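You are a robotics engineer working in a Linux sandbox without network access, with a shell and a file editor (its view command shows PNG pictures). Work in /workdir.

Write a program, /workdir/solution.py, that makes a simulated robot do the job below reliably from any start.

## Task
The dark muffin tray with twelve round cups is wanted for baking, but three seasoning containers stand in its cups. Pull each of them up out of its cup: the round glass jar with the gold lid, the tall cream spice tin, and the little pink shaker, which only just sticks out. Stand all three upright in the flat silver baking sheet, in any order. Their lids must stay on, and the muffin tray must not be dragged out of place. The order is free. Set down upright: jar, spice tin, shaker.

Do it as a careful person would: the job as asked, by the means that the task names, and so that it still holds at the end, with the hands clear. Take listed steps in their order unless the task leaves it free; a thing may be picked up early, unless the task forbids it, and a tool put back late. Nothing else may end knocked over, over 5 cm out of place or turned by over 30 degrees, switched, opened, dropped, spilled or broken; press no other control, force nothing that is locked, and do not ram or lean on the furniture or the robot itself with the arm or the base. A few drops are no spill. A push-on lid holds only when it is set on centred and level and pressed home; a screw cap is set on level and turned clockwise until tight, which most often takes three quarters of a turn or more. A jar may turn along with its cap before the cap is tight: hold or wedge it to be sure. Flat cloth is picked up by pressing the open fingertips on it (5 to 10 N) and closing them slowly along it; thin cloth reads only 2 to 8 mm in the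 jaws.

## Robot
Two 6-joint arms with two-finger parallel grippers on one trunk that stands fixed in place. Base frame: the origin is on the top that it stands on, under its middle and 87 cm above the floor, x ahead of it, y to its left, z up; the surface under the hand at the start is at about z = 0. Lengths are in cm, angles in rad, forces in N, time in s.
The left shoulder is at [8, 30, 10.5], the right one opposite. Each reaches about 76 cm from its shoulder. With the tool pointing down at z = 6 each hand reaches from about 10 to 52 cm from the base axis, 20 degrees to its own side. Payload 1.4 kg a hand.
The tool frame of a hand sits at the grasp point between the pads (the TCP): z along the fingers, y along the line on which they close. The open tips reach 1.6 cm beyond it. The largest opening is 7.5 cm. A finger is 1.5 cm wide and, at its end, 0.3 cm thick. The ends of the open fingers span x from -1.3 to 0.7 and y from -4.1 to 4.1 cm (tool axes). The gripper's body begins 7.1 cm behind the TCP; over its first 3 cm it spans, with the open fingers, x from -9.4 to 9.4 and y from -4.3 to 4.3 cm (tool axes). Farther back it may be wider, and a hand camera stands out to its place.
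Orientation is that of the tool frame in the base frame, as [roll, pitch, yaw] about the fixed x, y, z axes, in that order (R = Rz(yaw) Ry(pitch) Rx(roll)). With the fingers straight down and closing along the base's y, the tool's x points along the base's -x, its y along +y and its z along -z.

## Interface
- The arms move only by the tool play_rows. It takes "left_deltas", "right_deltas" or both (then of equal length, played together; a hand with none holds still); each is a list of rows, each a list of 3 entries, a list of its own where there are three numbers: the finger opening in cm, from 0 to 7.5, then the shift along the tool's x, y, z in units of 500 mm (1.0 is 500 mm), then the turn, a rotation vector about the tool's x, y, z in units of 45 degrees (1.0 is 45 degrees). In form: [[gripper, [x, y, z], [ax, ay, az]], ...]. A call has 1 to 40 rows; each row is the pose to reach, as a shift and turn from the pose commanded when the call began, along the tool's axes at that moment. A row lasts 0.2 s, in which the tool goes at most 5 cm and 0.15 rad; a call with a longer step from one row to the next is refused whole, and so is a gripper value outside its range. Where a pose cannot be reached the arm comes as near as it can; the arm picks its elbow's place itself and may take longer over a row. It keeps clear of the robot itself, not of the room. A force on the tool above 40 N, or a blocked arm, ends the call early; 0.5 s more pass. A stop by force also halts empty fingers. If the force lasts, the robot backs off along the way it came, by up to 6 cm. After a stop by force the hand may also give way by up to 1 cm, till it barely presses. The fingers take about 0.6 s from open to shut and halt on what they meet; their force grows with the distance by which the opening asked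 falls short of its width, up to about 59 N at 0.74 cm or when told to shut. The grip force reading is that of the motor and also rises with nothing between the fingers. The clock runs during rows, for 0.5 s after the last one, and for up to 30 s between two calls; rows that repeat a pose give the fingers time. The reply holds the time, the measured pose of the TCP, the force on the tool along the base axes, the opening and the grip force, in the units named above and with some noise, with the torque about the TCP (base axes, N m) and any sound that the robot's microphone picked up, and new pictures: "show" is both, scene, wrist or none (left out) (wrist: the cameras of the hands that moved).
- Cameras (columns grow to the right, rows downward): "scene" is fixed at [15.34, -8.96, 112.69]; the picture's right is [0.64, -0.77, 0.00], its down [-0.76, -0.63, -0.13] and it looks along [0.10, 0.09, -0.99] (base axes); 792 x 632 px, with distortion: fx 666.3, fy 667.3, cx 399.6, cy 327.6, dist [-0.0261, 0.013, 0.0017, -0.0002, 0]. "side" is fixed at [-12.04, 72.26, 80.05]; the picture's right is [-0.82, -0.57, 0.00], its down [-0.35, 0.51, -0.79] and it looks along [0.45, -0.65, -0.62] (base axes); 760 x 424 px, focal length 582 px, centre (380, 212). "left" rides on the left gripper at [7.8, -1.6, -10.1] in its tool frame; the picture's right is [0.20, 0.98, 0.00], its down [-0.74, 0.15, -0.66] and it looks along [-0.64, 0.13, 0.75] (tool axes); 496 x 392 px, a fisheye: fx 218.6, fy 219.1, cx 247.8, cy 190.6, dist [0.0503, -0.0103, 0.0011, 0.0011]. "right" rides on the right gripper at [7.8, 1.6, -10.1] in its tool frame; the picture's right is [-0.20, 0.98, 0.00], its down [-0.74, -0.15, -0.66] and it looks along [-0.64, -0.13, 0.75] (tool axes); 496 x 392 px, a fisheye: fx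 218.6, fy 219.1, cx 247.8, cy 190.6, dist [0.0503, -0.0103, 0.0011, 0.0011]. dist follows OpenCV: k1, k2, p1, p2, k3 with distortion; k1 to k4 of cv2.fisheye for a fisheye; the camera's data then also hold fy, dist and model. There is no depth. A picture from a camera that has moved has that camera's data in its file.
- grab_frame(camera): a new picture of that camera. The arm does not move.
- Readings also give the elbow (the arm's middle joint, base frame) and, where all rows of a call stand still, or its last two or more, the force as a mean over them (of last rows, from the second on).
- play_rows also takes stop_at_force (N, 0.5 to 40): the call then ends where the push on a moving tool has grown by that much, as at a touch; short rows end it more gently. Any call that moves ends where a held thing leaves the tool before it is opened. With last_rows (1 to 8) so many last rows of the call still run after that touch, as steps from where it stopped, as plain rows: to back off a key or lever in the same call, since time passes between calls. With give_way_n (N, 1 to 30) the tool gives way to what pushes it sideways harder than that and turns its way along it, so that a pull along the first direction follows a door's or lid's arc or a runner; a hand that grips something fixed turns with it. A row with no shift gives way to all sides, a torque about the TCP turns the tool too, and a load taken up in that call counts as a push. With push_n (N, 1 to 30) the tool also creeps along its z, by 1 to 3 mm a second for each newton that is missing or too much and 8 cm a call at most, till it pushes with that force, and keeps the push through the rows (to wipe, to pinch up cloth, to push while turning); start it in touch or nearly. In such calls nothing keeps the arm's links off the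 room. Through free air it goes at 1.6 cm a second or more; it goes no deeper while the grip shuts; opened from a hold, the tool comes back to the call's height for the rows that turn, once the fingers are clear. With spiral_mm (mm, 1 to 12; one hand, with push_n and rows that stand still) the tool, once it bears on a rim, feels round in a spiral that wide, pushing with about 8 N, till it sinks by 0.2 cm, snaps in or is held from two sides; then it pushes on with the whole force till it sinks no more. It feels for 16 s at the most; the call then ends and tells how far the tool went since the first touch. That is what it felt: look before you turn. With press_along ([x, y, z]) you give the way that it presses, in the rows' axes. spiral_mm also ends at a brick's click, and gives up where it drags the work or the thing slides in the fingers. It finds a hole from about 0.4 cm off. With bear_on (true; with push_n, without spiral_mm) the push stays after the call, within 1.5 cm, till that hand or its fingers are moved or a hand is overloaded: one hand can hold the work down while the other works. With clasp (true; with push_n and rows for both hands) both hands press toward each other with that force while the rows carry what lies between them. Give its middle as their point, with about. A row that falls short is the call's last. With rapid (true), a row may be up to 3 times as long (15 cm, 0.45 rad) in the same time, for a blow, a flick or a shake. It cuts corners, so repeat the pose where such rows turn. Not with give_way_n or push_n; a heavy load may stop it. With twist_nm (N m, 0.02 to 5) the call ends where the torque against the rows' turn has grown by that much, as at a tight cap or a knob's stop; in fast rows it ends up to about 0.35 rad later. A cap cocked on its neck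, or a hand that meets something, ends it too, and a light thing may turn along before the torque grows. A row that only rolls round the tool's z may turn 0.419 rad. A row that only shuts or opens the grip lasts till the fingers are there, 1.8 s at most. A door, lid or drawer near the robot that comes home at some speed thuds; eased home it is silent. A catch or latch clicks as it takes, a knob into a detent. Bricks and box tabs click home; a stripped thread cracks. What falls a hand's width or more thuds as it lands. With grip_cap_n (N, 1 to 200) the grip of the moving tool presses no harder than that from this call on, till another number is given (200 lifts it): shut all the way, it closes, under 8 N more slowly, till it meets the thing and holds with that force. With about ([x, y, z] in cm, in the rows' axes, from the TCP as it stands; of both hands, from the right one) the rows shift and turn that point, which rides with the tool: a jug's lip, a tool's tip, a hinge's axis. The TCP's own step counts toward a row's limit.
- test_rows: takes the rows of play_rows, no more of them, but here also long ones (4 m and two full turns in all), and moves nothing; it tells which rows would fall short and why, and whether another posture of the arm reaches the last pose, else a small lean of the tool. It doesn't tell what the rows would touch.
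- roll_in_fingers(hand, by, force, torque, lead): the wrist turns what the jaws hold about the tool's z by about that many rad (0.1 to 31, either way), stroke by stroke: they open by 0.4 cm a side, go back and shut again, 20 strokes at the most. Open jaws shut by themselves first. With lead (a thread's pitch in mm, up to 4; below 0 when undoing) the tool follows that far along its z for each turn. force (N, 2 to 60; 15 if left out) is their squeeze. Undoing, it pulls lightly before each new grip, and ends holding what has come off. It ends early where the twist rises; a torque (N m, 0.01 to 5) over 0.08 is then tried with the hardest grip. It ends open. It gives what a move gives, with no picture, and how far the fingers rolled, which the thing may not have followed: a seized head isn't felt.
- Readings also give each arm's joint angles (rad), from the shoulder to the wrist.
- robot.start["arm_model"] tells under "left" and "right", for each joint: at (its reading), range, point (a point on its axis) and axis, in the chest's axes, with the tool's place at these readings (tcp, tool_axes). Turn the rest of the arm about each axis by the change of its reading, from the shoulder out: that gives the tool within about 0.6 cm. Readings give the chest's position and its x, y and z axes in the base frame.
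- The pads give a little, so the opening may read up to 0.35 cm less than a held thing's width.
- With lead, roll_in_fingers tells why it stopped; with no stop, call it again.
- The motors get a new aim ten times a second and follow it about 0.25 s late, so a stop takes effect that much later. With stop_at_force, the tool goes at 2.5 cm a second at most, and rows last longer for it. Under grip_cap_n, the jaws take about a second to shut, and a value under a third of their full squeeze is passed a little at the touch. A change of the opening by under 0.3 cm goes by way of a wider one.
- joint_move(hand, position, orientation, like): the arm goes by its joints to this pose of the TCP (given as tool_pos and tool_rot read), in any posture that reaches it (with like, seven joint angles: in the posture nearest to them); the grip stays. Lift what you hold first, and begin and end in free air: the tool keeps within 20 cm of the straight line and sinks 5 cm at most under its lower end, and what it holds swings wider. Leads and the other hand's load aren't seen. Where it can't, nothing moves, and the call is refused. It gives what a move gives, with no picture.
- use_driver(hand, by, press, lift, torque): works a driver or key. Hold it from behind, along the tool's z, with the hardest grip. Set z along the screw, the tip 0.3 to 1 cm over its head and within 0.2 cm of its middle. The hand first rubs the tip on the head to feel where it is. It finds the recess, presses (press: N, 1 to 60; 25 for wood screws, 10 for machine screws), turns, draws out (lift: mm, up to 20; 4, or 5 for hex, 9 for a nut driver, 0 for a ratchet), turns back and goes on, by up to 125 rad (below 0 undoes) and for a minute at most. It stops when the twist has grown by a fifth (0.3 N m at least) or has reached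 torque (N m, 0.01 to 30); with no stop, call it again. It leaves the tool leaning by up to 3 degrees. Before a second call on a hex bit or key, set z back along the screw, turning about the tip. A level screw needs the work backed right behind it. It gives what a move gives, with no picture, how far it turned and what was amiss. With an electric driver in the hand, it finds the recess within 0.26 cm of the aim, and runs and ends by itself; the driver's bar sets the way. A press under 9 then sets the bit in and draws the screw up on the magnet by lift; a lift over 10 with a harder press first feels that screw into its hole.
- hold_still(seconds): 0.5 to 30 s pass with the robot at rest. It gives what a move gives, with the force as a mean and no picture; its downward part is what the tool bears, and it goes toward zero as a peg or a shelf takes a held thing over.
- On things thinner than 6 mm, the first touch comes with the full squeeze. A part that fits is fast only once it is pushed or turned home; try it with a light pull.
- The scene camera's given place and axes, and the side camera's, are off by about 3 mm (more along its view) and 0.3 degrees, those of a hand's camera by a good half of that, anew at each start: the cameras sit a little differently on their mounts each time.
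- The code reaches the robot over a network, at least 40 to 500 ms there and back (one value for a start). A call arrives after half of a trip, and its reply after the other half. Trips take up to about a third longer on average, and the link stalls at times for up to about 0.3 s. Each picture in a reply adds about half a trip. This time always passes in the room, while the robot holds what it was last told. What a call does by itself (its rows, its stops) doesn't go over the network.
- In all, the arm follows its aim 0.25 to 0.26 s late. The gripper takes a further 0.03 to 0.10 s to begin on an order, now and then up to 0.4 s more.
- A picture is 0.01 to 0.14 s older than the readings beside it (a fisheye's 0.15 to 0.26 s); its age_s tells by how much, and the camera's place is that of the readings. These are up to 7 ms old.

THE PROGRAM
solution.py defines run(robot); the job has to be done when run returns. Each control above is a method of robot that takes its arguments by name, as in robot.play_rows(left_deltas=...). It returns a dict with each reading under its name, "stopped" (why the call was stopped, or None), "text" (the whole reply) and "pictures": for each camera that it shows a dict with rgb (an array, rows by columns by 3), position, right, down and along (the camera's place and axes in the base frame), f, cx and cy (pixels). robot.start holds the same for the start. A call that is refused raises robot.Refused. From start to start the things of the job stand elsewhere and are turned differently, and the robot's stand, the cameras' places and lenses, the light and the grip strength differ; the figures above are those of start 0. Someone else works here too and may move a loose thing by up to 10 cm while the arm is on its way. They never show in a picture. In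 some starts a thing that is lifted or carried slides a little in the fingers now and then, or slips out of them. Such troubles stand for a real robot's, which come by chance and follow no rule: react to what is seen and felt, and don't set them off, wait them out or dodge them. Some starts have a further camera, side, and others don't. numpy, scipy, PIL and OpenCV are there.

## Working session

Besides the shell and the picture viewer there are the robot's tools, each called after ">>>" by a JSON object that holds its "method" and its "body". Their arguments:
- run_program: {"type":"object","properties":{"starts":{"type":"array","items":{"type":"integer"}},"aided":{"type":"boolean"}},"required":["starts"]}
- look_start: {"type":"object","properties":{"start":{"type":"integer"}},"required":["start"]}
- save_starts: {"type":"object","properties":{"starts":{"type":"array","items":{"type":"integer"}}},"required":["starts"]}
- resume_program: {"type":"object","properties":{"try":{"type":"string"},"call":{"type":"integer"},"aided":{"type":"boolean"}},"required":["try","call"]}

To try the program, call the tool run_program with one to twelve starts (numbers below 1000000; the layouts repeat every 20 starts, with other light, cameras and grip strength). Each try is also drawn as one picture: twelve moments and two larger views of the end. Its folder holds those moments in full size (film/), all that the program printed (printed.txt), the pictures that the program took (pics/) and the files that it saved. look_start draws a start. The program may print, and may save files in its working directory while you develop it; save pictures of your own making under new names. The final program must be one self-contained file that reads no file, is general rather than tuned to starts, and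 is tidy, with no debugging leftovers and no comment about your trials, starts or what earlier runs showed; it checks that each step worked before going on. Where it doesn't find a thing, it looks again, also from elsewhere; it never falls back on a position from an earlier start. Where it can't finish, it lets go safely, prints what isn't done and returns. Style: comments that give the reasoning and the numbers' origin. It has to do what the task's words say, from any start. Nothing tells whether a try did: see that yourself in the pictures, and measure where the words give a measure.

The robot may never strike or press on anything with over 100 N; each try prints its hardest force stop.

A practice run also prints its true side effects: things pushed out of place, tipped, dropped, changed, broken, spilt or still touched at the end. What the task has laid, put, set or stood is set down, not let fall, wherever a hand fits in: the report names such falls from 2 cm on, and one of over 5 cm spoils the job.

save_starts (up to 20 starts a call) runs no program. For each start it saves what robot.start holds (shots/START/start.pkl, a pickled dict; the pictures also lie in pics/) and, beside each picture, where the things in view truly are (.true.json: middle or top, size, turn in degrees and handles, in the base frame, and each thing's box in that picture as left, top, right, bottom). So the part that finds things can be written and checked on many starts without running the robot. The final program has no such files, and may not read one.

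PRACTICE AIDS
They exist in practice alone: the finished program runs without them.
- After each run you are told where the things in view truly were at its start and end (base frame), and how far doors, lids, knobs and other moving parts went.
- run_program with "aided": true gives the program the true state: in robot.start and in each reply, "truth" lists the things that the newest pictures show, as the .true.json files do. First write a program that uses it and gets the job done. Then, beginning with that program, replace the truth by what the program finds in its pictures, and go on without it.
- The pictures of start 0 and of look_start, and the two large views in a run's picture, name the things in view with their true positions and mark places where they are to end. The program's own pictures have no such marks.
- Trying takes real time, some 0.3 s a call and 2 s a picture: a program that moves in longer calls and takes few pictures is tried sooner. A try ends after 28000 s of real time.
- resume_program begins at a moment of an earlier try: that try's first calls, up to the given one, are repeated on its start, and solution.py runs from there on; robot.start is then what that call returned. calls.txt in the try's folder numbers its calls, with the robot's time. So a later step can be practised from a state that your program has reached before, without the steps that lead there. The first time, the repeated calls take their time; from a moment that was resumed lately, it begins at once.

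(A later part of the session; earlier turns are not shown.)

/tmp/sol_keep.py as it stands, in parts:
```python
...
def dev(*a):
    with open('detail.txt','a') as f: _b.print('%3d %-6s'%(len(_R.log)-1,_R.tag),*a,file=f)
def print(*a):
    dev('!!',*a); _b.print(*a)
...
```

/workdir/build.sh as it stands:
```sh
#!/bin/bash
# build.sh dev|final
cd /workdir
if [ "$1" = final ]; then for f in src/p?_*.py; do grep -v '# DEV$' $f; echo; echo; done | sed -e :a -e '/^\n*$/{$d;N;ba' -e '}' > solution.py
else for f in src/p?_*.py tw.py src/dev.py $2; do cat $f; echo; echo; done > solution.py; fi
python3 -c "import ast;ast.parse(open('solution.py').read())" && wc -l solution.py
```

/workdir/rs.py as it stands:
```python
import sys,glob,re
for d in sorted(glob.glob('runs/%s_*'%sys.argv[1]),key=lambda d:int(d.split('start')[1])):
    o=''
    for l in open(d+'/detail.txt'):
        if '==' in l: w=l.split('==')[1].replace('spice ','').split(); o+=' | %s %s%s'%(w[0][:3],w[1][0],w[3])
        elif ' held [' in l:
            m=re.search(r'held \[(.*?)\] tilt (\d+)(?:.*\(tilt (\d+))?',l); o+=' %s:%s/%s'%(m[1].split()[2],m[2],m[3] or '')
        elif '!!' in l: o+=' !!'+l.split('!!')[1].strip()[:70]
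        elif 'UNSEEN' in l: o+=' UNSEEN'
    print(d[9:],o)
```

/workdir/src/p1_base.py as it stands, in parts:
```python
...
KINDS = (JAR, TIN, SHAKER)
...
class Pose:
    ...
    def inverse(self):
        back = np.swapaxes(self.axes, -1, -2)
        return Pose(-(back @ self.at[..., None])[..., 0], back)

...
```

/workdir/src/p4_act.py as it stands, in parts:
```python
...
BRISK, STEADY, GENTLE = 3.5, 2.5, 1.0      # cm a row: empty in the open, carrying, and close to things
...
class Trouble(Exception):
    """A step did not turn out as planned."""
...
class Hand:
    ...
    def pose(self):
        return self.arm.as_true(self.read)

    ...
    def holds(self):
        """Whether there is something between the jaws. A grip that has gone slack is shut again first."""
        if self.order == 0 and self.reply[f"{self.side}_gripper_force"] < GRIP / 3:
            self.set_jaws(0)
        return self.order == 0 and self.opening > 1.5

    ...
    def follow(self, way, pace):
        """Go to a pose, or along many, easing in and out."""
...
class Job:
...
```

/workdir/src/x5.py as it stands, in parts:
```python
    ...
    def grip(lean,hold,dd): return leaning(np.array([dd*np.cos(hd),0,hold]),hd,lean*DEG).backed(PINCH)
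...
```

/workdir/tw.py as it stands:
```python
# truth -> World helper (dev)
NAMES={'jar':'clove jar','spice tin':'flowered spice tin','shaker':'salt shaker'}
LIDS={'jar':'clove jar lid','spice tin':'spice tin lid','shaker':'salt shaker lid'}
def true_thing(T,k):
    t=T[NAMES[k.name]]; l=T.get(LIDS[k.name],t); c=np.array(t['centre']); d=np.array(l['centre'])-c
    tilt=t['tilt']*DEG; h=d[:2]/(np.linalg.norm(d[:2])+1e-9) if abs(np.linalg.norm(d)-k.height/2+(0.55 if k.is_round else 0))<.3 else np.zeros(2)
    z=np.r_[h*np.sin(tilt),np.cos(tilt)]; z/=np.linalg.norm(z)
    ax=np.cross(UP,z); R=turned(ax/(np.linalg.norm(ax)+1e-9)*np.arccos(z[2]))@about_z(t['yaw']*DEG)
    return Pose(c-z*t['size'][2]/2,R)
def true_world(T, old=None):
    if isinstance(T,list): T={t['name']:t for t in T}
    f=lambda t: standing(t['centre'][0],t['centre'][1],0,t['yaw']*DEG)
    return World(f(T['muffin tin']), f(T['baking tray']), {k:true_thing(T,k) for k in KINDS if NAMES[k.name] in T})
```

>>> {"method": "run_program", "body": {"starts": [102,104,108,110,111,112,113,114,115,116], "aided": true}}

```text
start 102: the program ran to its end; ended at 207 s after 88 calls; force stops 0; side effects: none; picture: runs/017_start102/film.png
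truly, at the start (base frame, cm): clove jar middle [44.0, 11.0, 7.9], turned 0.0 degrees; baking sheet top [30.9, -26.0, 0.4], turned -100.0 degrees; flowered spice tin middle [27.5, 19.0, 7.5], turned 0.0 degrees; salt shaker middle [35.8, 3.0, 2.5], turned 0.0 degrees; baking tray middle [30.9, -26.0, 0.9], turned -100.0 degrees; spice tin lid middle [27.5, 19.0, 12.4], turned 0.0 degrees; clove jar lid middle [43.8, 11.0, 12.4], turned 0.0 degrees; muffin tin middle [35.8, 15.0, 1.6], turned 90.0 degrees; salt shaker lid middle [35.8, 3.0, 4.9], turned 0.0 degrees
truly, at the end (base frame, cm): clove jar middle [32.8, -30.7, 5.3], turned -7.0 degrees; baking sheet top [30.9, -26.0, 0.4], turned -100.0 degrees; flowered spice tin middle [27.5, -20.9, 5.0], turned -69.0 degrees; salt shaker middle [35.4, -15.4, 2.5], turned -4.0 degrees; clove jar lid middle [32.8, -30.7, 9.8], turned -7.0 degrees; spice tin lid middle [27.5, -20.9, 9.8], turned -69.0 degrees; baking tray middle [30.9, -26.0, 0.9], turned -100.0 degrees

start 104: the program ran to its end; ended at 200 s after 87 calls; force stops 0; side effects: none; picture: runs/017_start104/film.png
truly, at the start (base frame, cm): clove jar middle [25.7, -11.0, 7.9], turned 180.0 degrees; baking sheet top [35.9, 23.4, 0.4], turned -5.0 degrees; flowered spice tin middle [42.2, -19.0, 7.5], turned -180.0 degrees; salt shaker middle [33.9, -3.0, 2.5], turned 180.0 degrees; spice tin lid middle [42.2, -19.0, 12.4], turned -180.0 degrees; baking tray middle [35.9, 23.4, 0.9], turned -5.0 degrees; muffin tin middle [33.9, -15.0, 1.6], turned -90.0 degrees; clove jar lid middle [25.9, -11.0, 12.4], turned 180.0 degrees; salt shaker lid middle [33.9, -3.0, 4.9], turned 180.0 degrees
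truly, at the end (base frame, cm): clove jar middle [33.2, 19.2, 5.3], turned -150.0 degrees; baking sheet top [35.9, 23.4, 0.4], turned -5.0 degrees; flowered spice tin middle [22.7, 17.4, 5.0], turned -124.0 degrees; salt shaker middle [38.8, 28.3, 2.5], turned 132.0 degrees; spice tin lid middle [22.7, 17.4, 9.8], turned -124.0 degrees; salt shaker lid middle [38.8, 28.3, 4.9], turned 132.0 degrees

start 108: the program ran to its end; ended at 241 s after 97 calls; force stops 0; side effects: none; picture: runs/017_start108/film.png
truly, at the start (base frame, cm): clove jar middle [34.5, -6.0, 7.9], turned 180.0 degrees; baking sheet top [42.0, 31.8, 0.4], turned -180.0 degrees; flowered spice tin middle [51.0, -14.0, 7.5], turned -180.0 degrees; salt shaker middle [42.7, 2.0, 2.5], turned 180.0 degrees; baking tray middle [42.0, 31.8, 0.9], turned -180.0 degrees; spice tin lid middle [51.0, -14.0, 12.4], turned -180.0 degrees; muffin tin middle [42.7, -10.0, 1.6], turned -90.0 degrees; clove jar lid middle [34.7, -6.0, 12.4], turned 180.0 degrees; salt shaker lid middle [42.7, 2.0, 4.9], turned 180.0 degrees
truly, at the end (base frame, cm): clove jar middle [41.5, 31.6, 5.3], turned -128.0 degrees; baking sheet top [42.0, 31.8, 0.4], turned -180.0 degrees; flowered spice tin middle [30.1, 25.0, 5.0], turned -113.0 degrees; salt shaker middle [31.0, 34.1, 2.5], turned -128.0 degrees; salt shaker lid middle [31.0, 34.1, 4.9], turned -128.0 degrees; spice tin lid middle [30.1, 25.0, 9.8], turned -113.0 degrees; clove jar lid middle [41.5, 31.6, 9.8], turned -128.0 degrees

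start 110: the program ran to its end; ended at 263 s after 120 calls; force stops 0; side effects: none; picture: runs/017_start110/film.png
truly, at the start (base frame, cm): clove jar middle [21.8, 13.3, 7.9], turned 180.0 degrees; baking sheet top [41.3, 52.7, 0.4], turned -136.0 degrees; flowered spice tin middle [38.3, 5.3, 7.5], turned -180.0 degrees; salt shaker middle [30.0, 21.3, 2.5], turned 180.0 degrees; salt shaker lid middle [30.0, 21.3, 4.9], turned 180.0 degrees; clove jar lid middle [22.0, 13.3, 12.4], turned 180.0 degrees; spice tin lid middle [38.3, 5.3, 12.4], turned -180.0 degrees; muffin tin middle [30.0, 9.3, 1.6], turned -90.0 degrees; baking tray middle [41.3, 52.7, 0.9], turned -136.0 degrees
truly, at the end (base frame, cm): clove jar middle [43.2, 53.8, 5.3], turned -92.0 degrees; baking sheet top [41.3, 52.7, 0.4], turned -136.0 degrees; flowered spice tin middle [32.0, 47.0, 5.0], turned -147.0 degrees; salt shaker middle [36.2, 38.3, 2.5], turned 167.0 degrees; spice tin lid middle [32.0, 47.0, 9.8], turned -147.0 degrees; clove jar lid middle [43.2, 53.8, 9.8], turned -92.0 degrees; salt shaker lid middle [36.2, 38.3, 4.9], turned 167.0 degrees; baking tray middle [41.3, 52.7, 0.9], turned -136.0 degrees
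Trouble: the jar has slid down too far to be carried on.

start 111: the program ran to its end; ended at 208 s after 93 calls; force stops 0; side effects: none; picture: runs/017_start111/film.png
truly, at the start (base frame, cm): clove jar middle [35.1, -16.0, 7.9], turned 180.0 degrees; baking sheet top [34.9, 17.8, 0.4], turned 8.0 degrees; flowered spice tin middle [51.6, -24.0, 7.5], turned -180.0 degrees; salt shaker middle [43.3, -8.0, 2.5], turned 180.0 degrees; spice tin lid middle [51.6, -24.0, 12.4], turned -180.0 degrees; clove jar lid middle [35.3, -16.0, 12.4], turned 180.0 degrees; muffin tin middle [43.3, -20.0, 1.6], turned -90.0 degrees; baking tray middle [34.9, 17.8, 0.9], turned 8.0 degrees; salt shaker lid middle [43.3, -8.0, 4.9], turned 180.0 degrees
truly, at the end (base frame, cm): clove jar middle [35.2, 15.4, 5.3], turned -154.0 degrees; baking sheet top [34.9, 17.7, 0.4], turned 8.0 degrees; flowered spice tin middle [24.3, 21.9, 5.0], turned -94.0 degrees; salt shaker middle [24.6, 10.8, 2.5], turned -114.0 degrees; spice tin lid middle [24.3, 21.9, 9.8], turned -94.0 degrees

start 112: the program ran to its end; ended at 232 s after 90 calls; force stops 0; side effects: none; picture: runs/017_start112/film.png
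truly, at the start (base frame, cm): clove jar middle [30.1, -11.0, 7.9], turned 180.0 degrees; baking sheet top [36.0, 20.0, 0.4], turned -6.0 degrees; flowered spice tin middle [46.6, -19.0, 7.5], turned -180.0 degrees; salt shaker middle [38.3, -3.0, 2.5], turned 180.0 degrees; spice tin lid middle [46.6, -19.0, 12.4], turned -180.0 degrees; baking tray middle [36.0, 20.0, 0.9], turned -6.0 degrees; muffin tin middle [38.3, -15.0, 1.6], turned -90.0 degrees; clove jar lid middle [30.3, -11.0, 12.4], turned 180.0 degrees; salt shaker lid middle [38.3, -3.0, 4.9], turned 180.0 degrees
truly, at the end (base frame, cm): clove jar middle [25.8, 20.8, 5.3], turned -141.0 degrees; baking sheet top [36.0, 20.0, 0.4], turned -6.0 degrees; flowered spice tin middle [37.7, 15.1, 5.0], turned -111.0 degrees; salt shaker middle [36.5, 25.4, 2.5], turned 95.0 degrees; clove jar lid middle [25.8, 20.8, 9.8], turned -141.0 degrees

start 113: the program ran to its end; ended at 216 s after 89 calls; force stops 0; side effects: none; picture: runs/017_start113/film.png
truly, at the start (base frame, cm): clove jar middle [21.8, -31.0, 7.9], turned 180.0 degrees; baking sheet top [46.0, 1.1, 0.4], turned -179.0 degrees; flowered spice tin middle [38.3, -39.0, 7.5], turned -180.0 degrees; salt shaker middle [30.0, -23.0, 2.5], turned 180.0 degrees; spice tin lid middle [38.3, -39.0, 12.4], turned -180.0 degrees; salt shaker lid middle [30.0, -23.0, 4.9], turned 180.0 degrees; muffin tin middle [30.0, -35.0, 1.6], turned -90.0 degrees; clove jar lid middle [22.0, -31.0, 12.4], turned 180.0 degrees; baking tray middle [46.0, 1.1, 0.9], turned -179.0 degrees
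truly, at the end (base frame, cm): clove jar middle [35.8, 4.8, 5.3], turned -121.0 degrees; baking sheet top [46.0, 1.1, 0.4], turned -179.0 degrees; flowered spice tin middle [44.3, -3.8, 5.0], turned -147.0 degrees; salt shaker middle [32.8, -7.4, 2.5], turned -94.0 degrees; muffin tin middle [30.0, -35.0, 1.6], turned -90.0 degrees

start 114: the program ran to its end; ended at 220 s after 94 calls; force stops 0; side effects: none; picture: runs/017_start114/film.png
truly, at the start (base frame, cm): clove jar middle [25.5, -11.0, 7.9], turned 180.0 degrees; baking sheet top [38.5, 30.2, 0.4], turned -36.0 degrees; flowered spice tin middle [42.0, -19.0, 7.5], turned -180.0 degrees; salt shaker middle [33.7, -3.0, 2.5], turned 180.0 degrees; spice tin lid middle [42.0, -19.0, 12.4], turned -180.0 degrees; baking tray middle [38.5, 30.2, 0.9], turned -36.0 degrees; muffin tin middle [33.7, -15.0, 1.6], turned -90.0 degrees; clove jar lid middle [25.7, -11.0, 12.4], turned 180.0 degrees; salt shaker lid middle [33.7, -3.0, 4.9], turned 180.0 degrees
truly, at the end (base frame, cm): clove jar middle [37.9, 31.7, 5.3], turned -116.0 degrees; baking sheet top [38.5, 30.2, 0.4], turned -36.0 degrees; flowered spice tin middle [43.1, 22.1, 5.0], turned -127.0 degrees; salt shaker middle [26.7, 32.6, 2.5], turned -112.0 degrees; salt shaker lid middle [26.7, 32.6, 4.9], turned -112.0 degrees; clove jar lid middle [37.9, 31.7, 9.8], turned -116.0 degrees; baking tray middle [38.5, 30.2, 0.9], turned -36.0 degrees

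start 115: the program ran to its end; ended at 254 s after 97 calls; force stops 0; side effects: none; picture: runs/017_start115/film.png
truly, at the start (base frame, cm): clove jar middle [21.8, -24.9, 7.9], turned 180.0 degrees; baking sheet top [32.8, 20.8, 0.4], turned -117.0 degrees; flowered spice tin middle [38.3, -32.9, 7.5], turned -180.0 degrees; salt shaker middle [30.0, -16.9, 2.5], turned 180.0 degrees; spice tin lid middle [38.3, -32.9, 12.4], turned -180.0 degrees; salt shaker lid middle [30.0, -16.9, 4.9], turned 180.0 degrees; muffin tin middle [30.0, -28.9, 1.6], turned -90.0 degrees; baking tray middle [32.8, 20.8, 0.9], turned -117.0 degrees; clove jar lid middle [22.0, -24.9, 12.4], turned 180.0 degrees
truly, at the end (base frame, cm): clove jar middle [36.0, 21.0, 5.3], turned -135.0 degrees; baking sheet top [32.8, 20.8, 0.4], turned -117.0 degrees; flowered spice tin middle [26.8, 12.1, 5.0], turned -113.0 degrees; salt shaker middle [33.4, 4.8, 2.5], turned -97.0 degrees; muffin tin middle [30.0, -28.9, 1.6], turned -90.0 degrees; clove jar lid middle [36.0, 21.0, 9.8], turned -135.0 degrees

start 116: the program ran to its end; ended at 267 s after 116 calls; force stops 0; side effects: none; picture: runs/017_start116/film.png
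truly, at the start (base frame, cm): clove jar middle [26.0, -11.0, 7.9], turned 180.0 degrees; baking sheet top [28.7, 28.7, 0.4], turned -96.0 degrees; flowered spice tin middle [42.5, -19.0, 7.5], turned -180.0 degrees; salt shaker middle [34.2, -3.0, 2.5], turned 180.0 degrees; spice tin lid middle [42.5, -19.0, 12.4], turned -180.0 degrees; baking tray middle [28.7, 28.7, 0.9], turned -96.0 degrees; muffin tin middle [34.2, -15.0, 1.6], turned -90.0 degrees; clove jar lid middle [26.2, -11.0, 12.4], turned 180.0 degrees; salt shaker lid middle [34.2, -3.0, 4.9], turned 180.0 degrees
truly, at the end (base frame, cm): clove jar middle [23.7, 22.6, 5.3], turned -82.0 degrees; baking sheet top [28.7, 28.7, 0.4], turned -96.0 degrees; flowered spice tin middle [32.4, 17.9, 5.0], turned -73.0 degrees; salt shaker middle [31.7, 31.0, 2.5], turned 124.0 degrees; salt shaker lid middle [31.7, 31.0, 4.9], turned 124.0 degrees; clove jar lid middle [23.7, 22.6, 9.8], turned -82.0 degrees; baking tray middle [28.7, 28.7, 0.9], turned -96.0 degrees
Trouble: the jar has slid down too far to be carried on.
```

```bash
cd /workdir && python3 rs.py 017; echo; grep -h "quick\|close" runs/017_*/detail.txt | awk '{print $3,$4,($4=="spice"?$7:$6)}' | sort | awk '{k=$1" "$2; a[k]=a[k]" "$3} END{for(k in a) print k, substr(a[k],1,90)}'; grep -h " thing " runs/017_*/detail.txt | awk '{print $5}' | sort -n | head -20 | tr '\n' ' '; grep -c "look FAILED" runs/017_*/detail.txt; grep -h " close " runs/017_*/detail.txt
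```

```text
start102  | tin l29 4.:0/0 4.:1/0 3.9:2/0 3.9:3/0 | jar r41 4.9:3/1 4.9:3/0 5.:7/0 4.9:7/1 4.9:6/0 4.9:6/0 5.1:1/0 | sha r15 2.5:2/0 2.5:0/1 2.9:3/2
start104  | jar r38 4.9:2/2 4.9:0/2 4.9:0/1 5.:0/0 4.7:4/1 5.:0/0 | tin r29 4.:0/0 3.9:0/0 3.8:0/0 3.9:1/0 | sha l14 2.4:2/0 2.4:0/0 2.4:0/2 2.4:0/2
start108  | jar l44 5.:3/3 5.:3/2 5.1:2/1 5.:1/1 4.9:1/1 5.5:8/2 5.6:7/3 5.6:0/3 5.7:2/2 | sha l14 2.3:2/0 2.3:1/0 2.4:1/1 2.4:1/1 | tin r39 3.9:1/0 4.3:1/1 4.5:0/1 4.5:1/1
start110  | tin l30 3.9:1/0 3.8:1/0 3.7:0/0 3.6:1/1 3.9:0/1 | jar l32 5.:1/2 5.:1/2 7.5:0/0 !!Trouble: the jar has slid down too far to be carried on. 7.5:0/0 7.5:0/0 7.5:0/0 7.5:0/0 | jar l41 4.9:6/4 4.8:5/3 4.8:4/1 4.8:3/0 4.9:9/1 4.9:0/7 5.2:3/6 | sha l9 2.6:1/1 2.7:0/2 2.7:0/2
start111  | sha r10 2.6:2/0 2.7:0/0 3.:1/4 3.:1/4 | jar l43 5.6:2/1 5.6:2/1 5.6:1/0 5.5:2/0 5.9:3/1 5.9:3/1 | tin r24 4.2:44/37 4.1:43/37 4.2:31/26 4.1:14/10 4.2:6/2 4.2:4/1
start112  | jar r43 4.9:2/3 4.8:2/2 4.8:0/1 4.6:3/1 4.6:3/0 4.8:1/0 | sha l20 2.4:1/0 2.5:1/0 2.6:0/1 2.6:0/2 | tin r29 3.9:1/0 3.9:1/0 4.:0/0 4.2:1/0
start113  | tin r19 3.8:1/0 3.8:3/0 3.8:2/1 3.8:3/1 | sha r10 2.7:2/0 2.4:2/2 2.4:2/2 | jar l50 5.:2/2 5.:2/2 5.:2/1 4.9:1/1 5.:1/0 5.:0/0 4.9:1/0
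start114  | jar l39 4.8:2/2 4.8:2/2 4.8:1/1 4.7:4/1 4.6:4/1 4.6:4/1 4.6:5/0 4.6:8/1 | tin r44 3.7:0/0 3.7:0/0 3.6:0/0 3.6:1/0 | sha l15 2.3:1/0 2.3:1/0 2.4:1/1 2.4:1/1
start115  | tin r20 4.2:3/0 3.9:1/1 3.7:1/3 3.7:1/3 | sha r14 3.2:2/0 3.2:0/1 3.2:0/1 | jar l39 4.8:2/2 4.8:2/1 4.8:2/2 4.8:1/1 4.6:4/1 4.6:5/0 4.5:5/0 4.5:6/0 4.5:8/1
start116  | jar r37 7.2:10/15 !!Trouble: the jar has slid down too far to be carried on. 7.3:12/15 7.2:14/15 7.3:1/1 7.3:1/1 | jar r39 4.9:1/1 5.2:2/2 5.2:1/1 5.:3/1 5.:2/2 5.2:0/1 | tin r34 3.9:0/0 3.7:0/0 3.6:1/0 3.6:3/0 | sha l16 2.6:2/0 2.6:1/0 3.2:2/7 3.2:1/7

quick jar  0.38 0.39 0.44 0.45 0.45 0.45 0.45 0.46 0.48 0.48 0.49 0.49 0.49 0.49 0.51 0.51 0.52 0.52
quick shaker  0.18 0.19 0.33 0.37 0.37 0.37 0.37 0.39 0.40 0.40 0.41 0.41 0.43 0.43 0.44 0.45 0.46 0.46
quick spice  0.24 0.27 0.28 0.29 0.37 0.38 0.38 0.39 0.40 0.40 0.40 0.40 0.41 0.41 0.41 0.41 0.41 0.42
close shaker  0.22 0.24
0.29 0.30 0.31 0.31 0.31 0.31 0.32 0.32 0.32 0.32 0.33 0.34 0.35 0.35 0.35 0.36 0.36 0.37 0.37 0.37 runs/017_start102/detail.txt:0
runs/017_start104/detail.txt:0
runs/017_start108/detail.txt:0
runs/017_start110/detail.txt:0
runs/017_start111/detail.txt:0
runs/017_start112/detail.txt:0
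runs/017_start113/detail.txt:0
runs/017_start114/detail.txt:0
runs/017_start115/detail.txt:0
runs/017_start116/detail.txt:0
 58 survey close shaker q 0.24 [33.   4.8  0.4] TRUE d[0.  0.1 0. ] ang 0 (tilt 0)
 96 survey close shaker q 0.22 [33.1  4.9  0.4] TRUE d[0.1 0.2 0. ] ang 0 (tilt 0)
```

```bash
cd /workdir && ./build.sh final && grep -n "dev" solution.py; python3 -m pyflakes solution.py 2>&1 | head
```

```text
1652 solution.py
python3.13: No module named pyflakes
```

>>> {"method": "run_program", "body": {"starts": [117,118,119,120,121,123,125,126,127,129]}}

```text
start 117: the program ran to its end; ended at 204 s after 91 calls; force stops 0; side effects: none; picture: runs/018_start117/film.png
truly, at the start (base frame, cm): clove jar middle [38.7, 11.0, 7.9], turned 0.0 degrees; baking sheet top [36.8, -28.6, 0.4], turned 136.0 degrees; flowered spice tin middle [22.2, 19.0, 7.5], turned 0.0 degrees; salt shaker middle [30.5, 3.0, 2.5], turned 0.0 degrees; baking tray middle [36.8, -28.6, 0.9], turned 136.0 degrees; clove jar lid middle [38.5, 11.0, 12.4], turned 0.0 degrees; spice tin lid middle [22.2, 19.0, 12.4], turned 0.0 degrees; muffin tin middle [30.5, 15.0, 1.6], turned 90.0 degrees; salt shaker lid middle [30.5, 3.0, 4.9], turned 0.0 degrees
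truly, at the end (base frame, cm): clove jar middle [37.3, -22.1, 5.3], turned -41.0 degrees; baking sheet top [36.8, -28.6, 0.4], turned 136.0 degrees; flowered spice tin middle [32.3, -14.7, 5.0], turned -61.0 degrees; salt shaker middle [25.6, -24.3, 2.5], turned 77.0 degrees; salt shaker lid middle [25.6, -24.3, 4.9], turned 77.0 degrees; baking tray middle [36.8, -28.6, 0.9], turned 136.0 degrees

start 118: the program ran to its end; ended at 212 s after 86 calls; force stops 0; side effects: none; picture: runs/018_start118/film.png
truly, at the start (base frame, cm): clove jar middle [29.1, -11.0, 7.9], turned 180.0 degrees; baking sheet top [38.7, 29.1, 0.4], turned 30.0 degrees; flowered spice tin middle [45.6, -19.0, 7.5], turned -180.0 degrees; salt shaker middle [37.3, -3.0, 2.5], turned 180.0 degrees; baking tray middle [38.7, 29.1, 0.9], turned 30.0 degrees; spice tin lid middle [45.6, -19.0, 12.4], turned -180.0 degrees; muffin tin middle [37.3, -15.0, 1.6], turned -90.0 degrees; clove jar lid middle [29.3, -11.0, 12.4], turned 180.0 degrees; salt shaker lid middle [37.3, -3.0, 4.9], turned 180.0 degrees
truly, at the end (base frame, cm): clove jar middle [28.3, 25.6, 5.3], turned -139.0 degrees; baking sheet top [38.7, 29.1, 0.4], turned 30.0 degrees; flowered spice tin middle [31.4, 16.9, 5.0], turned -90.0 degrees; salt shaker middle [40.0, 27.1, 2.5], turned 128.0 degrees; clove jar lid middle [28.3, 25.6, 9.8], turned -139.0 degrees

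start 119: the program ran to its end; ended at 203 s after 89 calls; force stops 0; side effects: none; picture: runs/018_start119/film.png
truly, at the start (base frame, cm): clove jar middle [21.8, -19.1, 7.9], turned 180.0 degrees; baking sheet top [40.5, 15.3, 0.4], turned 164.0 degrees; flowered spice tin middle [38.3, -27.1, 7.5], turned -180.0 degrees; salt shaker middle [30.0, -11.1, 2.5], turned 180.0 degrees; spice tin lid middle [38.3, -27.1, 12.4], turned -180.0 degrees; muffin tin middle [30.0, -23.1, 1.6], turned -90.0 degrees; clove jar lid middle [22.0, -19.1, 12.4], turned 180.0 degrees; baking tray middle [40.5, 15.3, 0.9], turned 164.0 degrees; salt shaker lid middle [30.0, -11.1, 4.9], turned 180.0 degrees
truly, at the end (base frame, cm): clove jar middle [34.3, 21.1, 5.3], turned -110.0 degrees; baking sheet top [40.5, 15.3, 0.4], turned 164.0 degrees; flowered spice tin middle [39.3, 10.3, 5.0], turned -131.0 degrees; salt shaker middle [25.4, 11.2, 2.5], turned -131.0 degrees; muffin tin middle [30.0, -23.1, 1.6], turned -90.0 degrees

start 120: the program ran to its end; ended at 218 s after 93 calls; force stops 0; side effects: none; picture: runs/018_start120/film.png
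truly, at the start (base frame, cm): clove jar middle [21.8, -13.1, 7.9], turned 180.0 degrees; baking sheet top [39.0, 28.7, 0.4], turned 30.0 degrees; flowered spice tin middle [38.3, -21.1, 7.5], turned -180.0 degrees; salt shaker middle [30.0, -5.1, 2.5], turned 180.0 degrees; spice tin lid middle [38.3, -21.1, 12.4], turned -180.0 degrees; baking tray middle [39.0, 28.7, 0.9], turned 30.0 degrees; muffin tin middle [30.0, -17.1, 1.6], turned -90.0 degrees; clove jar lid middle [22.0, -13.1, 12.4], turned 180.0 degrees; salt shaker lid middle [30.0, -5.1, 4.9], turned 180.0 degrees
truly, at the end (base frame, cm): clove jar middle [40.0, 29.0, 5.3], turned -106.0 degrees; baking sheet top [39.0, 28.7, 0.4], turned 30.0 degrees; flowered spice tin middle [28.8, 26.4, 5.0], turned -112.0 degrees; salt shaker middle [31.6, 15.9, 2.5], turned 138.0 degrees; spice tin lid middle [28.8, 26.4, 9.8], turned -112.0 degrees; clove jar lid middle [40.0, 29.0, 9.8], turned -106.0 degrees

start 121: the program ran to its end; ended at 307 s after 109 calls; force stops 0; side effects: none; picture: runs/018_start121/film.png
truly, at the start (base frame, cm): clove jar middle [27.8, -6.0, 7.9], turned 180.0 degrees; baking sheet top [43.6, 31.9, 0.4], turned -35.0 degrees; flowered spice tin middle [44.3, -14.0, 7.5], turned -180.0 degrees; salt shaker middle [36.0, 2.0, 2.5], turned 180.0 degrees; baking tray middle [43.6, 31.9, 0.9], turned -35.0 degrees; spice tin lid middle [44.3, -14.0, 12.4], turned -180.0 degrees; muffin tin middle [36.0, -10.0, 1.6], turned -90.0 degrees; clove jar lid middle [28.0, -6.0, 12.4], turned 180.0 degrees; salt shaker lid middle [36.0, 2.0, 4.9], turned 180.0 degrees
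truly, at the end (base frame, cm): clove jar middle [32.6, 34.3, 5.3], turned -79.0 degrees; baking sheet top [43.6, 31.9, 0.4], turned -35.0 degrees; flowered spice tin middle [43.6, 30.8, 5.0], turned -175.0 degrees; salt shaker middle [46.6, 20.5, 2.5], turned -149.0 degrees; clove jar lid middle [32.6, 34.3, 9.8], turned -79.0 degrees; spice tin lid middle [43.6, 30.8, 9.8], turned -175.0 degrees

start 123: the program ran to its end; ended at 221 s after 90 calls; force stops 0; side effects: none; picture: runs/018_start123/film.png
truly, at the start (base frame, cm): clove jar middle [16.8, -2.0, 7.9], turned 180.0 degrees; baking sheet top [33.9, 36.0, 0.4], turned 96.0 degrees; flowered spice tin middle [33.3, -10.0, 7.5], turned -180.0 degrees; salt shaker middle [25.0, 6.0, 2.5], turned 180.0 degrees; baking tray middle [33.9, 36.0, 0.9], turned 96.0 degrees; spice tin lid middle [33.3, -10.0, 12.4], turned -180.0 degrees; salt shaker lid middle [25.0, 6.0, 4.9], turned 180.0 degrees; muffin tin middle [25.0, -6.0, 1.6], turned -90.0 degrees; clove jar lid middle [17.0, -2.0, 12.4], turned 180.0 degrees
truly, at the end (base frame, cm): clove jar middle [39.7, 26.0, 5.3], turned -61.0 degrees; baking sheet top [33.9, 36.0, 0.4], turned 96.0 degrees; flowered spice tin middle [34.7, 36.0, 5.0], turned -154.0 degrees; salt shaker middle [30.0, 24.2, 2.5], turned 164.0 degrees; spice tin lid middle [34.7, 36.0, 9.8], turned -154.0 degrees; baking tray middle [33.9, 36.0, 0.9], turned 96.0 degrees; salt shaker lid middle [30.0, 24.2, 4.9], turned 164.0 degrees; clove jar lid middle [39.7, 26.0, 9.8], turned -61.0 degrees

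start 125: the program ran to its end; ended at 241 s after 90 calls; force stops 0; side effects: none; picture: runs/018_start125/film.png
truly, at the start (base frame, cm): clove jar middle [21.8, -24.4, 7.9], turned 180.0 degrees; baking sheet top [43.4, 13.7, 0.4], turned -13.0 degrees; flowered spice tin middle [38.3, -32.4, 7.5], turned -180.0 degrees; salt shaker middle [30.0, -16.4, 2.5], turned 180.0 degrees; spice tin lid middle [38.3, -32.4, 12.4], turned -180.0 degrees; salt shaker lid middle [30.0, -16.4, 4.9], turned 180.0 degrees; muffin tin middle [30.0, -28.4, 1.6], turned -90.0 degrees; clove jar lid middle [22.0, -24.4, 12.4], turned 180.0 degrees; baking tray middle [43.4, 13.7, 0.9], turned -13.0 degrees
truly, at the end (base frame, cm): clove jar middle [34.2, 20.4, 5.3], turned -109.0 degrees; baking sheet top [43.4, 13.7, 0.4], turned -13.0 degrees; flowered spice tin middle [46.4, 12.8, 5.0], turned -117.0 degrees; salt shaker middle [35.5, 7.2, 2.5], turned -128.0 degrees; muffin tin middle [30.0, -28.4, 1.6], turned -90.0 degrees

start 126: the program ran to its end; ended at 222 s after 90 calls; force stops 0; side effects: none; picture: runs/018_start126/film.png
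truly, at the start (base frame, cm): clove jar middle [32.4, -6.0, 7.9], turned 180.0 degrees; baking sheet top [36.9, 30.0, 0.4], turned -8.0 degrees; flowered spice tin middle [48.9, -14.0, 7.5], turned -180.0 degrees; salt shaker middle [40.6, 2.0, 2.5], turned 180.0 degrees; baking tray middle [36.9, 30.0, 0.9], turned -8.0 degrees; spice tin lid middle [48.9, -14.0, 12.4], turned -180.0 degrees; muffin tin middle [40.6, -10.0, 1.6], turned -90.0 degrees; clove jar lid middle [32.6, -6.0, 12.4], turned 180.0 degrees; salt shaker lid middle [40.6, 2.0, 4.9], turned 180.0 degrees
truly, at the end (base frame, cm): clove jar middle [34.8, 30.1, 5.3], turned -118.0 degrees; baking sheet top [36.9, 30.0, 0.4], turned -8.0 degrees; flowered spice tin middle [23.0, 25.5, 5.0], turned -106.0 degrees; salt shaker middle [42.5, 23.9, 2.5], turned -114.0 degrees; spice tin lid middle [23.0, 25.5, 9.8], turned -106.0 degrees; clove jar lid middle [34.8, 30.1, 9.8], turned -118.0 degrees; baking tray middle [36.9, 30.0, 0.9], turned -8.0 degrees

start 127: the program ran to its end; ended at 246 s after 94 calls; force stops 0; side effects: none; picture: runs/018_start127/film.png
truly, at the start (base frame, cm): clove jar middle [21.8, -17.1, 7.9], turned 180.0 degrees; baking sheet top [36.7, 24.8, 0.4], turned -19.0 degrees; flowered spice tin middle [38.3, -25.1, 7.5], turned -180.0 degrees; salt shaker middle [30.0, -9.1, 2.5], turned 180.0 degrees; spice tin lid middle [38.3, -25.1, 12.4], turned -180.0 degrees; baking tray middle [36.7, 24.8, 0.9], turned -19.0 degrees; muffin tin middle [30.0, -21.1, 1.6], turned -90.0 degrees; clove jar lid middle [22.0, -17.1, 12.4], turned 180.0 degrees; salt shaker lid middle [30.0, -9.1, 4.9], turned 180.0 degrees
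truly, at the end (base frame, cm): clove jar middle [35.8, 25.5, 5.3], turned -96.0 degrees; baking sheet top [36.7, 24.8, 0.4], turned -19.0 degrees; flowered spice tin middle [41.5, 16.7, 5.0], turned -126.0 degrees; salt shaker middle [24.9, 24.2, 2.5], turned 118.0 degrees; salt shaker lid middle [24.9, 24.2, 4.9], turned 118.0 degrees; clove jar lid middle [35.8, 25.5, 9.8], turned -96.0 degrees

start 129: the program ran to its end; ended at 202 s after 91 calls; force stops 0; side effects: none; picture: runs/018_start129/film.png
truly, at the start (base frame, cm): clove jar middle [41.9, 11.0, 7.9], turned 0.0 degrees; baking sheet top [33.5, -32.2, 0.4], turned 2.0 degrees; flowered spice tin middle [25.4, 19.0, 7.5], turned 0.0 degrees; salt shaker middle [33.7, 3.0, 2.5], turned 0.0 degrees; baking tray middle [33.5, -32.2, 0.9], turned 2.0 degrees; spice tin lid middle [25.4, 19.0, 12.4], turned 0.0 degrees; clove jar lid middle [41.7, 11.0, 12.4], turned 0.0 degrees; muffin tin middle [33.7, 15.0, 1.6], turned 90.0 degrees; salt shaker lid middle [33.7, 3.0, 4.9], turned 0.0 degrees
truly, at the end (base frame, cm): clove jar middle [33.9, -33.8, 5.3], turned -69.0 degrees; baking sheet top [33.5, -32.2, 0.4], turned 2.0 degrees; flowered spice tin middle [21.0, -26.4, 5.0], turned -75.0 degrees; salt shaker middle [22.8, -34.9, 2.5], turned -62.0 degrees; salt shaker lid middle [22.8, -34.9, 4.9], turned -62.0 degrees; spice tin lid middle [21.0, -26.4, 9.8], turned -75.0 degrees; clove jar lid middle [33.9, -33.8, 9.8], turned -69.0 degrees; baking tray middle [33.5, -32.2, 0.9], turned 2.0 degrees
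```

```bash
cd /workdir && mkdir -p keep && cp solution.py keep/sol_018.py && cp -r src keep/src_018 && ls runs/018_start121 && cat runs/018_start*/printed.txt | head; ls runs/018_start121/film
```

```text
calls.txt
film
film.png
pics
printed.txt
solution.py
00_0s.png
01_14s.png
02_53s.png
03_87s.png
04_100s.png
05_124s.png
06_140s.png
07_172s.png
08_194s.png
09_234s.png
10_269s.png
11_307s.png
```

View /workdir/runs/018_start121/film.png

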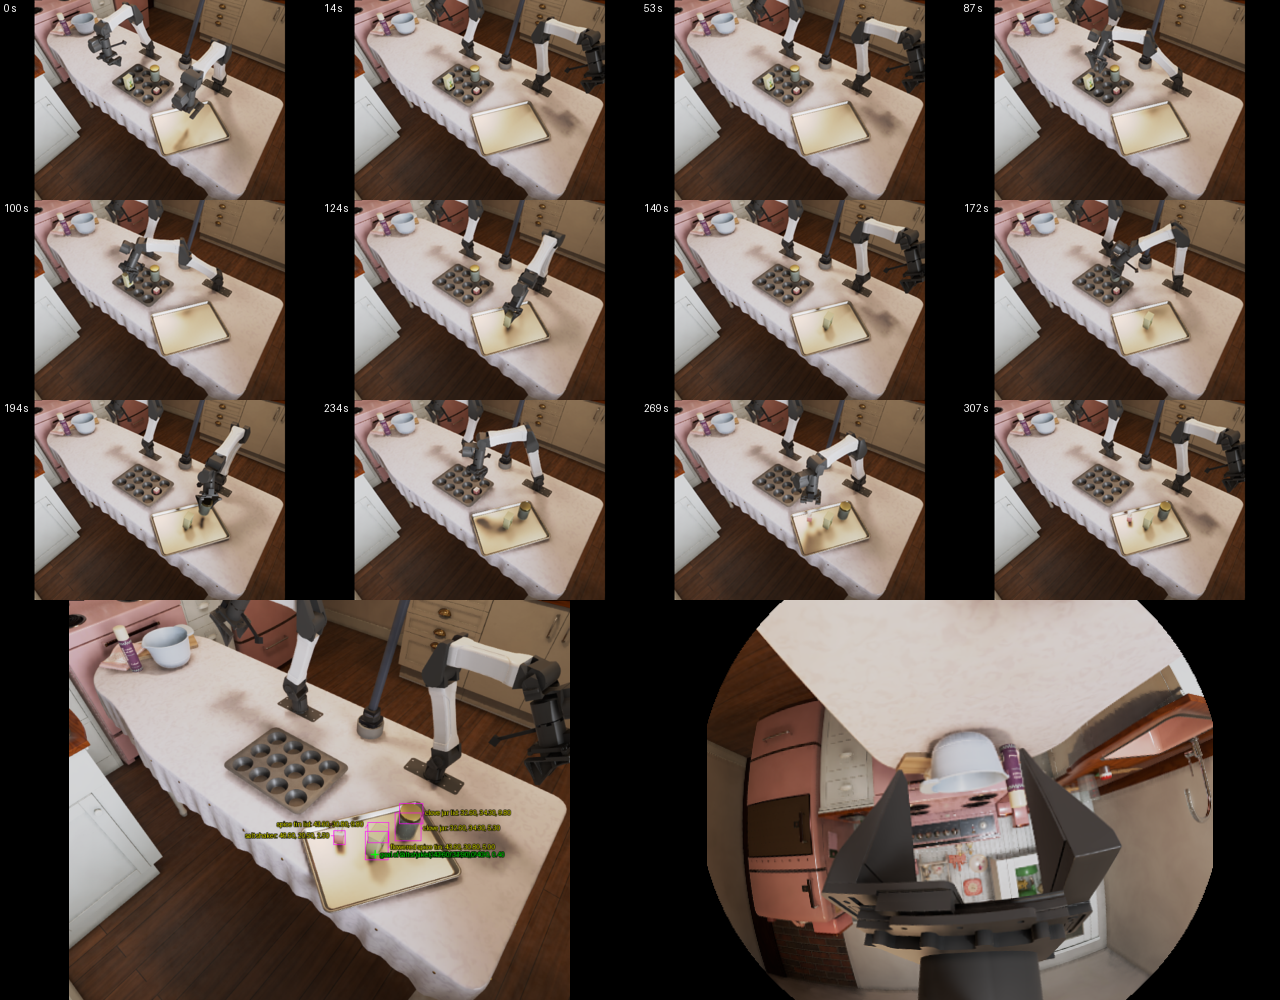

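```bash
cd /workdir && cat > src/x6.py <<'EOF'
# experiment: let go of each thing once on the way
_kip=Job.keeps_its_place; _dropped=set()
def _k(self,hand,move,way,pace):
    rng=np.random.default_rng(int(abs(self.robot.start['pictures']['scene']['position'][0]*1000+self.robot.start['left_tool_pos'][2]*100))+KINDS.index(move.kind))
    if pace==STEADY and move.kind not in _dropped:
        _dropped.add(move.kind); n=int(rng.uniform(.15,.85)*len(way.at))
        hand.follow(way[:n],pace); self.world.things[move.kind]=hand.pose@move.grip.inverse()
        dev('DROP',move.kind.name,np.round(hand.pose.at,1))
        hand.order=move.opening; hand.follow(way[n:n+6],pace); hand.order=0.0
        raise Trouble('dropped') if _gone(hand) else None
    return _kip(self,hand,move,way,pace)
def _gone(hand):
    hand.holds=lambda: False if hand.__dict__.get('fake') else Hand.holds(hand)
    hand.fake=True; return True
_take=Job.take
def _t(self,hand,move):
    hand.fake=False; return _take(self,hand,move)
Job.keeps_its_place=_k; Job.take=_t
EOF
./build.sh dev src/x6.py
cat > rd.py <<'EOF'
import sys,glob,re
# compact story of a run
for d in sorted(glob.glob('runs/%s*'%sys.argv[1]),key=lambda d:int(d.split('start')[1])):
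    print('---',d[5:]); o=''
    for l in open(d+'/detail.txt'):
        l=re.sub(r'\s+',' ',l.strip()).replace('spice ','').replace('[ ','[').replace(' ]',']').replace('TRUE ',''); w=l.split(' ',2)
        if len(w)<3: print(l); continue
        m=re.search(r'd\[(.*?)\] ang (\d+)',l); bad=m and (max(abs(float(x)) for x in m[1].split())>1.2 or int(m[2])>12)
        if '==' in l: print(o); o=w[0]+' '+w[2]
        elif '!!' in l: o+=' |'+w[0]+w[2].replace('Trouble: ','').replace('the ','')[2:60]
        elif w[2].startswith('close') or (bad and not w[2].startswith('quick') and 'tilt' in l and not w[2].startswith('held') and w[1]!='survey'): o+=' |'+w[0]+' '+w[2]
        elif bad and w[2].startswith('held'): o+=' |'+w[0]+' held '+m[0]
        elif 'UNSEEN' in l: o+=' UNSEEN'
    print(o)
EOF
```

```text
1752 solution.py
```

>>> {"method": "run_program", "body": {"starts": [130,131,132,133,134,135], "aided": true}}

```text
start 130: the program ran to its end; ended at 324 s after 115 calls; force stops 0; side effects: flower tin tipped; salt pot tipped; flower tin was dropped, not set down; picture: runs/019_start130/film.png
truly, at the start (base frame, cm): clove jar middle [21.8, 13.3, 7.9], turned 180.0 degrees; baking sheet top [41.3, 52.7, 0.4], turned -136.0 degrees; flowered spice tin middle [38.3, 5.3, 7.5], turned -180.0 degrees; salt shaker middle [30.0, 21.3, 2.5], turned 180.0 degrees; salt shaker lid middle [30.0, 21.3, 4.9], turned 180.0 degrees; clove jar lid middle [22.0, 13.3, 12.4], turned 180.0 degrees; spice tin lid middle [38.3, 5.3, 12.4], turned -180.0 degrees; muffin tin middle [30.0, 9.3, 1.6], turned -90.0 degrees; baking tray middle [41.3, 52.7, 0.9], turned -136.0 degrees
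truly, at the end (base frame, cm): clove jar middle [35.0, 47.8, 5.3], turned -122.0 degrees; baking sheet top [41.3, 52.7, 0.4], turned -136.0 degrees; flowered spice tin middle [51.8, 12.5, 2.6], turned -173.0 degrees; salt shaker middle [44.4, 30.8, 1.7], turned 99.0 degrees; clove jar lid middle [35.0, 47.8, 9.8], turned -122.0 degrees; baking tray middle [41.3, 52.7, 0.9], turned -136.0 degrees
Trouble: dropped.
Trouble: dropped.
Trouble: dropped.
Not done: the spice tin does not stand on the baking sheet.
Not done: the shaker does not stand on the baking sheet.

start 131: the program ran to its end; ended at 360 s after 114 calls; force stops 0; side effects: salt pot tipped; picture: runs/019_start131/film.png
truly, at the start (base frame, cm): clove jar middle [35.1, -16.0, 7.9], turned 180.0 degrees; baking sheet top [34.9, 17.8, 0.4], turned 8.0 degrees; flowered spice tin middle [51.6, -24.0, 7.5], turned -180.0 degrees; salt shaker middle [43.3, -8.0, 2.5], turned 180.0 degrees; spice tin lid middle [51.6, -24.0, 12.4], turned -180.0 degrees; clove jar lid middle [35.3, -16.0, 12.4], turned 180.0 degrees; muffin tin middle [43.3, -20.0, 1.6], turned -90.0 degrees; baking tray middle [34.9, 17.8, 0.9], turned 8.0 degrees; salt shaker lid middle [43.3, -8.0, 4.9], turned 180.0 degrees
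truly, at the end (base frame, cm): clove jar middle [28.6, 19.4, 5.3], turned 11.0 degrees; baking sheet top [34.9, 17.8, 0.4], turned 8.0 degrees; flowered spice tin middle [40.3, 14.4, 5.0], turned -111.0 degrees; salt shaker middle [30.4, 11.5, 1.8], turned -12.0 degrees; clove jar lid middle [28.6, 19.4, 9.8], turned 11.0 degrees
Trouble: dropped.
Trouble: dropped.
Trouble: dropped.
Not done: the shaker does not stand on the baking sheet.

start 132: the program ran to its end; ended at 344 s after 112 calls; force stops 0; side effects: salt pot tipped; picture: runs/019_start132/film.png
truly, at the start (base frame, cm): clove jar middle [30.1, -11.0, 7.9], turned 180.0 degrees; baking sheet top [36.0, 20.0, 0.4], turned -6.0 degrees; flowered spice tin middle [46.6, -19.0, 7.5], turned -180.0 degrees; salt shaker middle [38.3, -3.0, 2.5], turned 180.0 degrees; spice tin lid middle [46.6, -19.0, 12.4], turned -180.0 degrees; baking tray middle [36.0, 20.0, 0.9], turned -6.0 degrees; muffin tin middle [38.3, -15.0, 1.6], turned -90.0 degrees; clove jar lid middle [30.3, -11.0, 12.4], turned 180.0 degrees; salt shaker lid middle [38.3, -3.0, 4.9], turned 180.0 degrees
truly, at the end (base frame, cm): clove jar middle [36.7, 22.1, 5.3], turned 147.0 degrees; baking sheet top [36.0, 20.0, 0.4], turned -6.0 degrees; flowered spice tin middle [26.5, 23.7, 5.0], turned -126.0 degrees; salt shaker middle [34.3, 10.3, 2.1], turned 139.0 degrees; spice tin lid middle [26.5, 23.7, 9.8], turned -126.0 degrees
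Trouble: dropped.
Trouble: dropped.
Trouble: dropped.
Not done: the shaker does not stand on the baking sheet.

start 133: the program ran to its end; ended at 383 s after 125 calls; force stops 0; side effects: flower tin tipped; flower tin was dropped, not set down; picture: runs/019_start133/film.png
truly, at the start (base frame, cm): clove jar middle [21.8, -31.0, 7.9], turned 180.0 degrees; baking sheet top [46.0, 1.1, 0.4], turned -179.0 degrees; flowered spice tin middle [38.3, -39.0, 7.5], turned -180.0 degrees; salt shaker middle [30.0, -23.0, 2.5], turned 180.0 degrees; spice tin lid middle [38.3, -39.0, 12.4], turned -180.0 degrees; salt shaker lid middle [30.0, -23.0, 4.9], turned 180.0 degrees; muffin tin middle [30.0, -35.0, 1.6], turned -90.0 degrees; clove jar lid middle [22.0, -31.0, 12.4], turned 180.0 degrees; baking tray middle [46.0, 1.1, 0.9], turned -179.0 degrees
truly, at the end (base frame, cm): clove jar middle [46.0, -3.9, 5.3], turned 131.0 degrees; baking sheet top [46.0, 1.1, 0.4], turned -179.0 degrees; flowered spice tin middle [51.4, -25.5, 2.6], turned -172.0 degrees; salt shaker middle [35.2, -4.2, 2.5], turned 98.0 degrees; muffin tin middle [30.1, -35.0, 1.6], turned -90.0 degrees
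Trouble: dropped.
Trouble: dropped.
Trouble: dropped.
Not done: the spice tin does not stand on the baking sheet.

start 134: the program ran to its end; ended at 442 s after 135 calls; force stops 0; side effects: flower tin tipped; salt pot tipped; picture: runs/019_start134/film.png
truly, at the start (base frame, cm): clove jar middle [25.5, -11.0, 7.9], turned 180.0 degrees; baking sheet top [38.5, 30.2, 0.4], turned -36.0 degrees; flowered spice tin middle [42.0, -19.0, 7.5], turned -180.0 degrees; salt shaker middle [33.7, -3.0, 2.5], turned 180.0 degrees; spice tin lid middle [42.0, -19.0, 12.4], turned -180.0 degrees; baking tray middle [38.5, 30.2, 0.9], turned -36.0 degrees; muffin tin middle [33.7, -15.0, 1.6], turned -90.0 degrees; clove jar lid middle [25.7, -11.0, 12.4], turned 180.0 degrees; salt shaker lid middle [33.7, -3.0, 4.9], turned 180.0 degrees
truly, at the end (base frame, cm): clove jar middle [30.6, 30.0, 5.3], turned -83.0 degrees; baking sheet top [38.5, 30.2, 0.4], turned -36.0 degrees; flowered spice tin middle [45.4, 17.2, 5.5], turned -41.0 degrees; salt shaker middle [43.2, 26.1, 2.1], turned -113.0 degrees; clove jar lid middle [30.6, 30.0, 9.8], turned -83.0 degrees
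Trouble: the jar has slid down too far to be carried on.
Trouble: dropped.
Trouble: dropped.
Trouble: dropped.
Not done: the shaker does not stand on the baking sheet.

start 135: the program ran to its end; ended at 437 s after 128 calls; force stops 0; side effects: salt pot tipped; picture: runs/019_start135/film.png
truly, at the start (base frame, cm): clove jar middle [21.8, -24.9, 7.9], turned 180.0 degrees; baking sheet top [32.8, 20.8, 0.4], turned -117.0 degrees; flowered spice tin middle [38.3, -32.9, 7.5], turned -180.0 degrees; salt shaker middle [30.0, -16.9, 2.5], turned 180.0 degrees; spice tin lid middle [38.3, -32.9, 12.4], turned -180.0 degrees; salt shaker lid middle [30.0, -16.9, 4.9], turned 180.0 degrees; muffin tin middle [30.0, -28.9, 1.6], turned -90.0 degrees; baking tray middle [32.8, 20.8, 0.9], turned -117.0 degrees; clove jar lid middle [22.0, -24.9, 12.4], turned 180.0 degrees
truly, at the end (base frame, cm): clove jar middle [35.5, 21.0, 5.3], turned 116.0 degrees; baking sheet top [32.8, 20.8, 0.4], turned -117.0 degrees; flowered spice tin middle [25.8, 17.1, 5.0], turned -144.0 degrees; salt shaker middle [34.4, 3.6, 2.1], turned -77.0 degrees; muffin tin middle [30.0, -28.9, 1.6], turned -90.0 degrees; spice tin lid middle [25.8, 17.1, 9.8], turned -144.0 degrees; clove jar lid middle [35.5, 21.0, 9.8], turned 116.0 degrees
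Trouble: dropped.
Trouble: dropped.
Trouble: dropped.
Not done: the shaker does not stand on the baking sheet.
```

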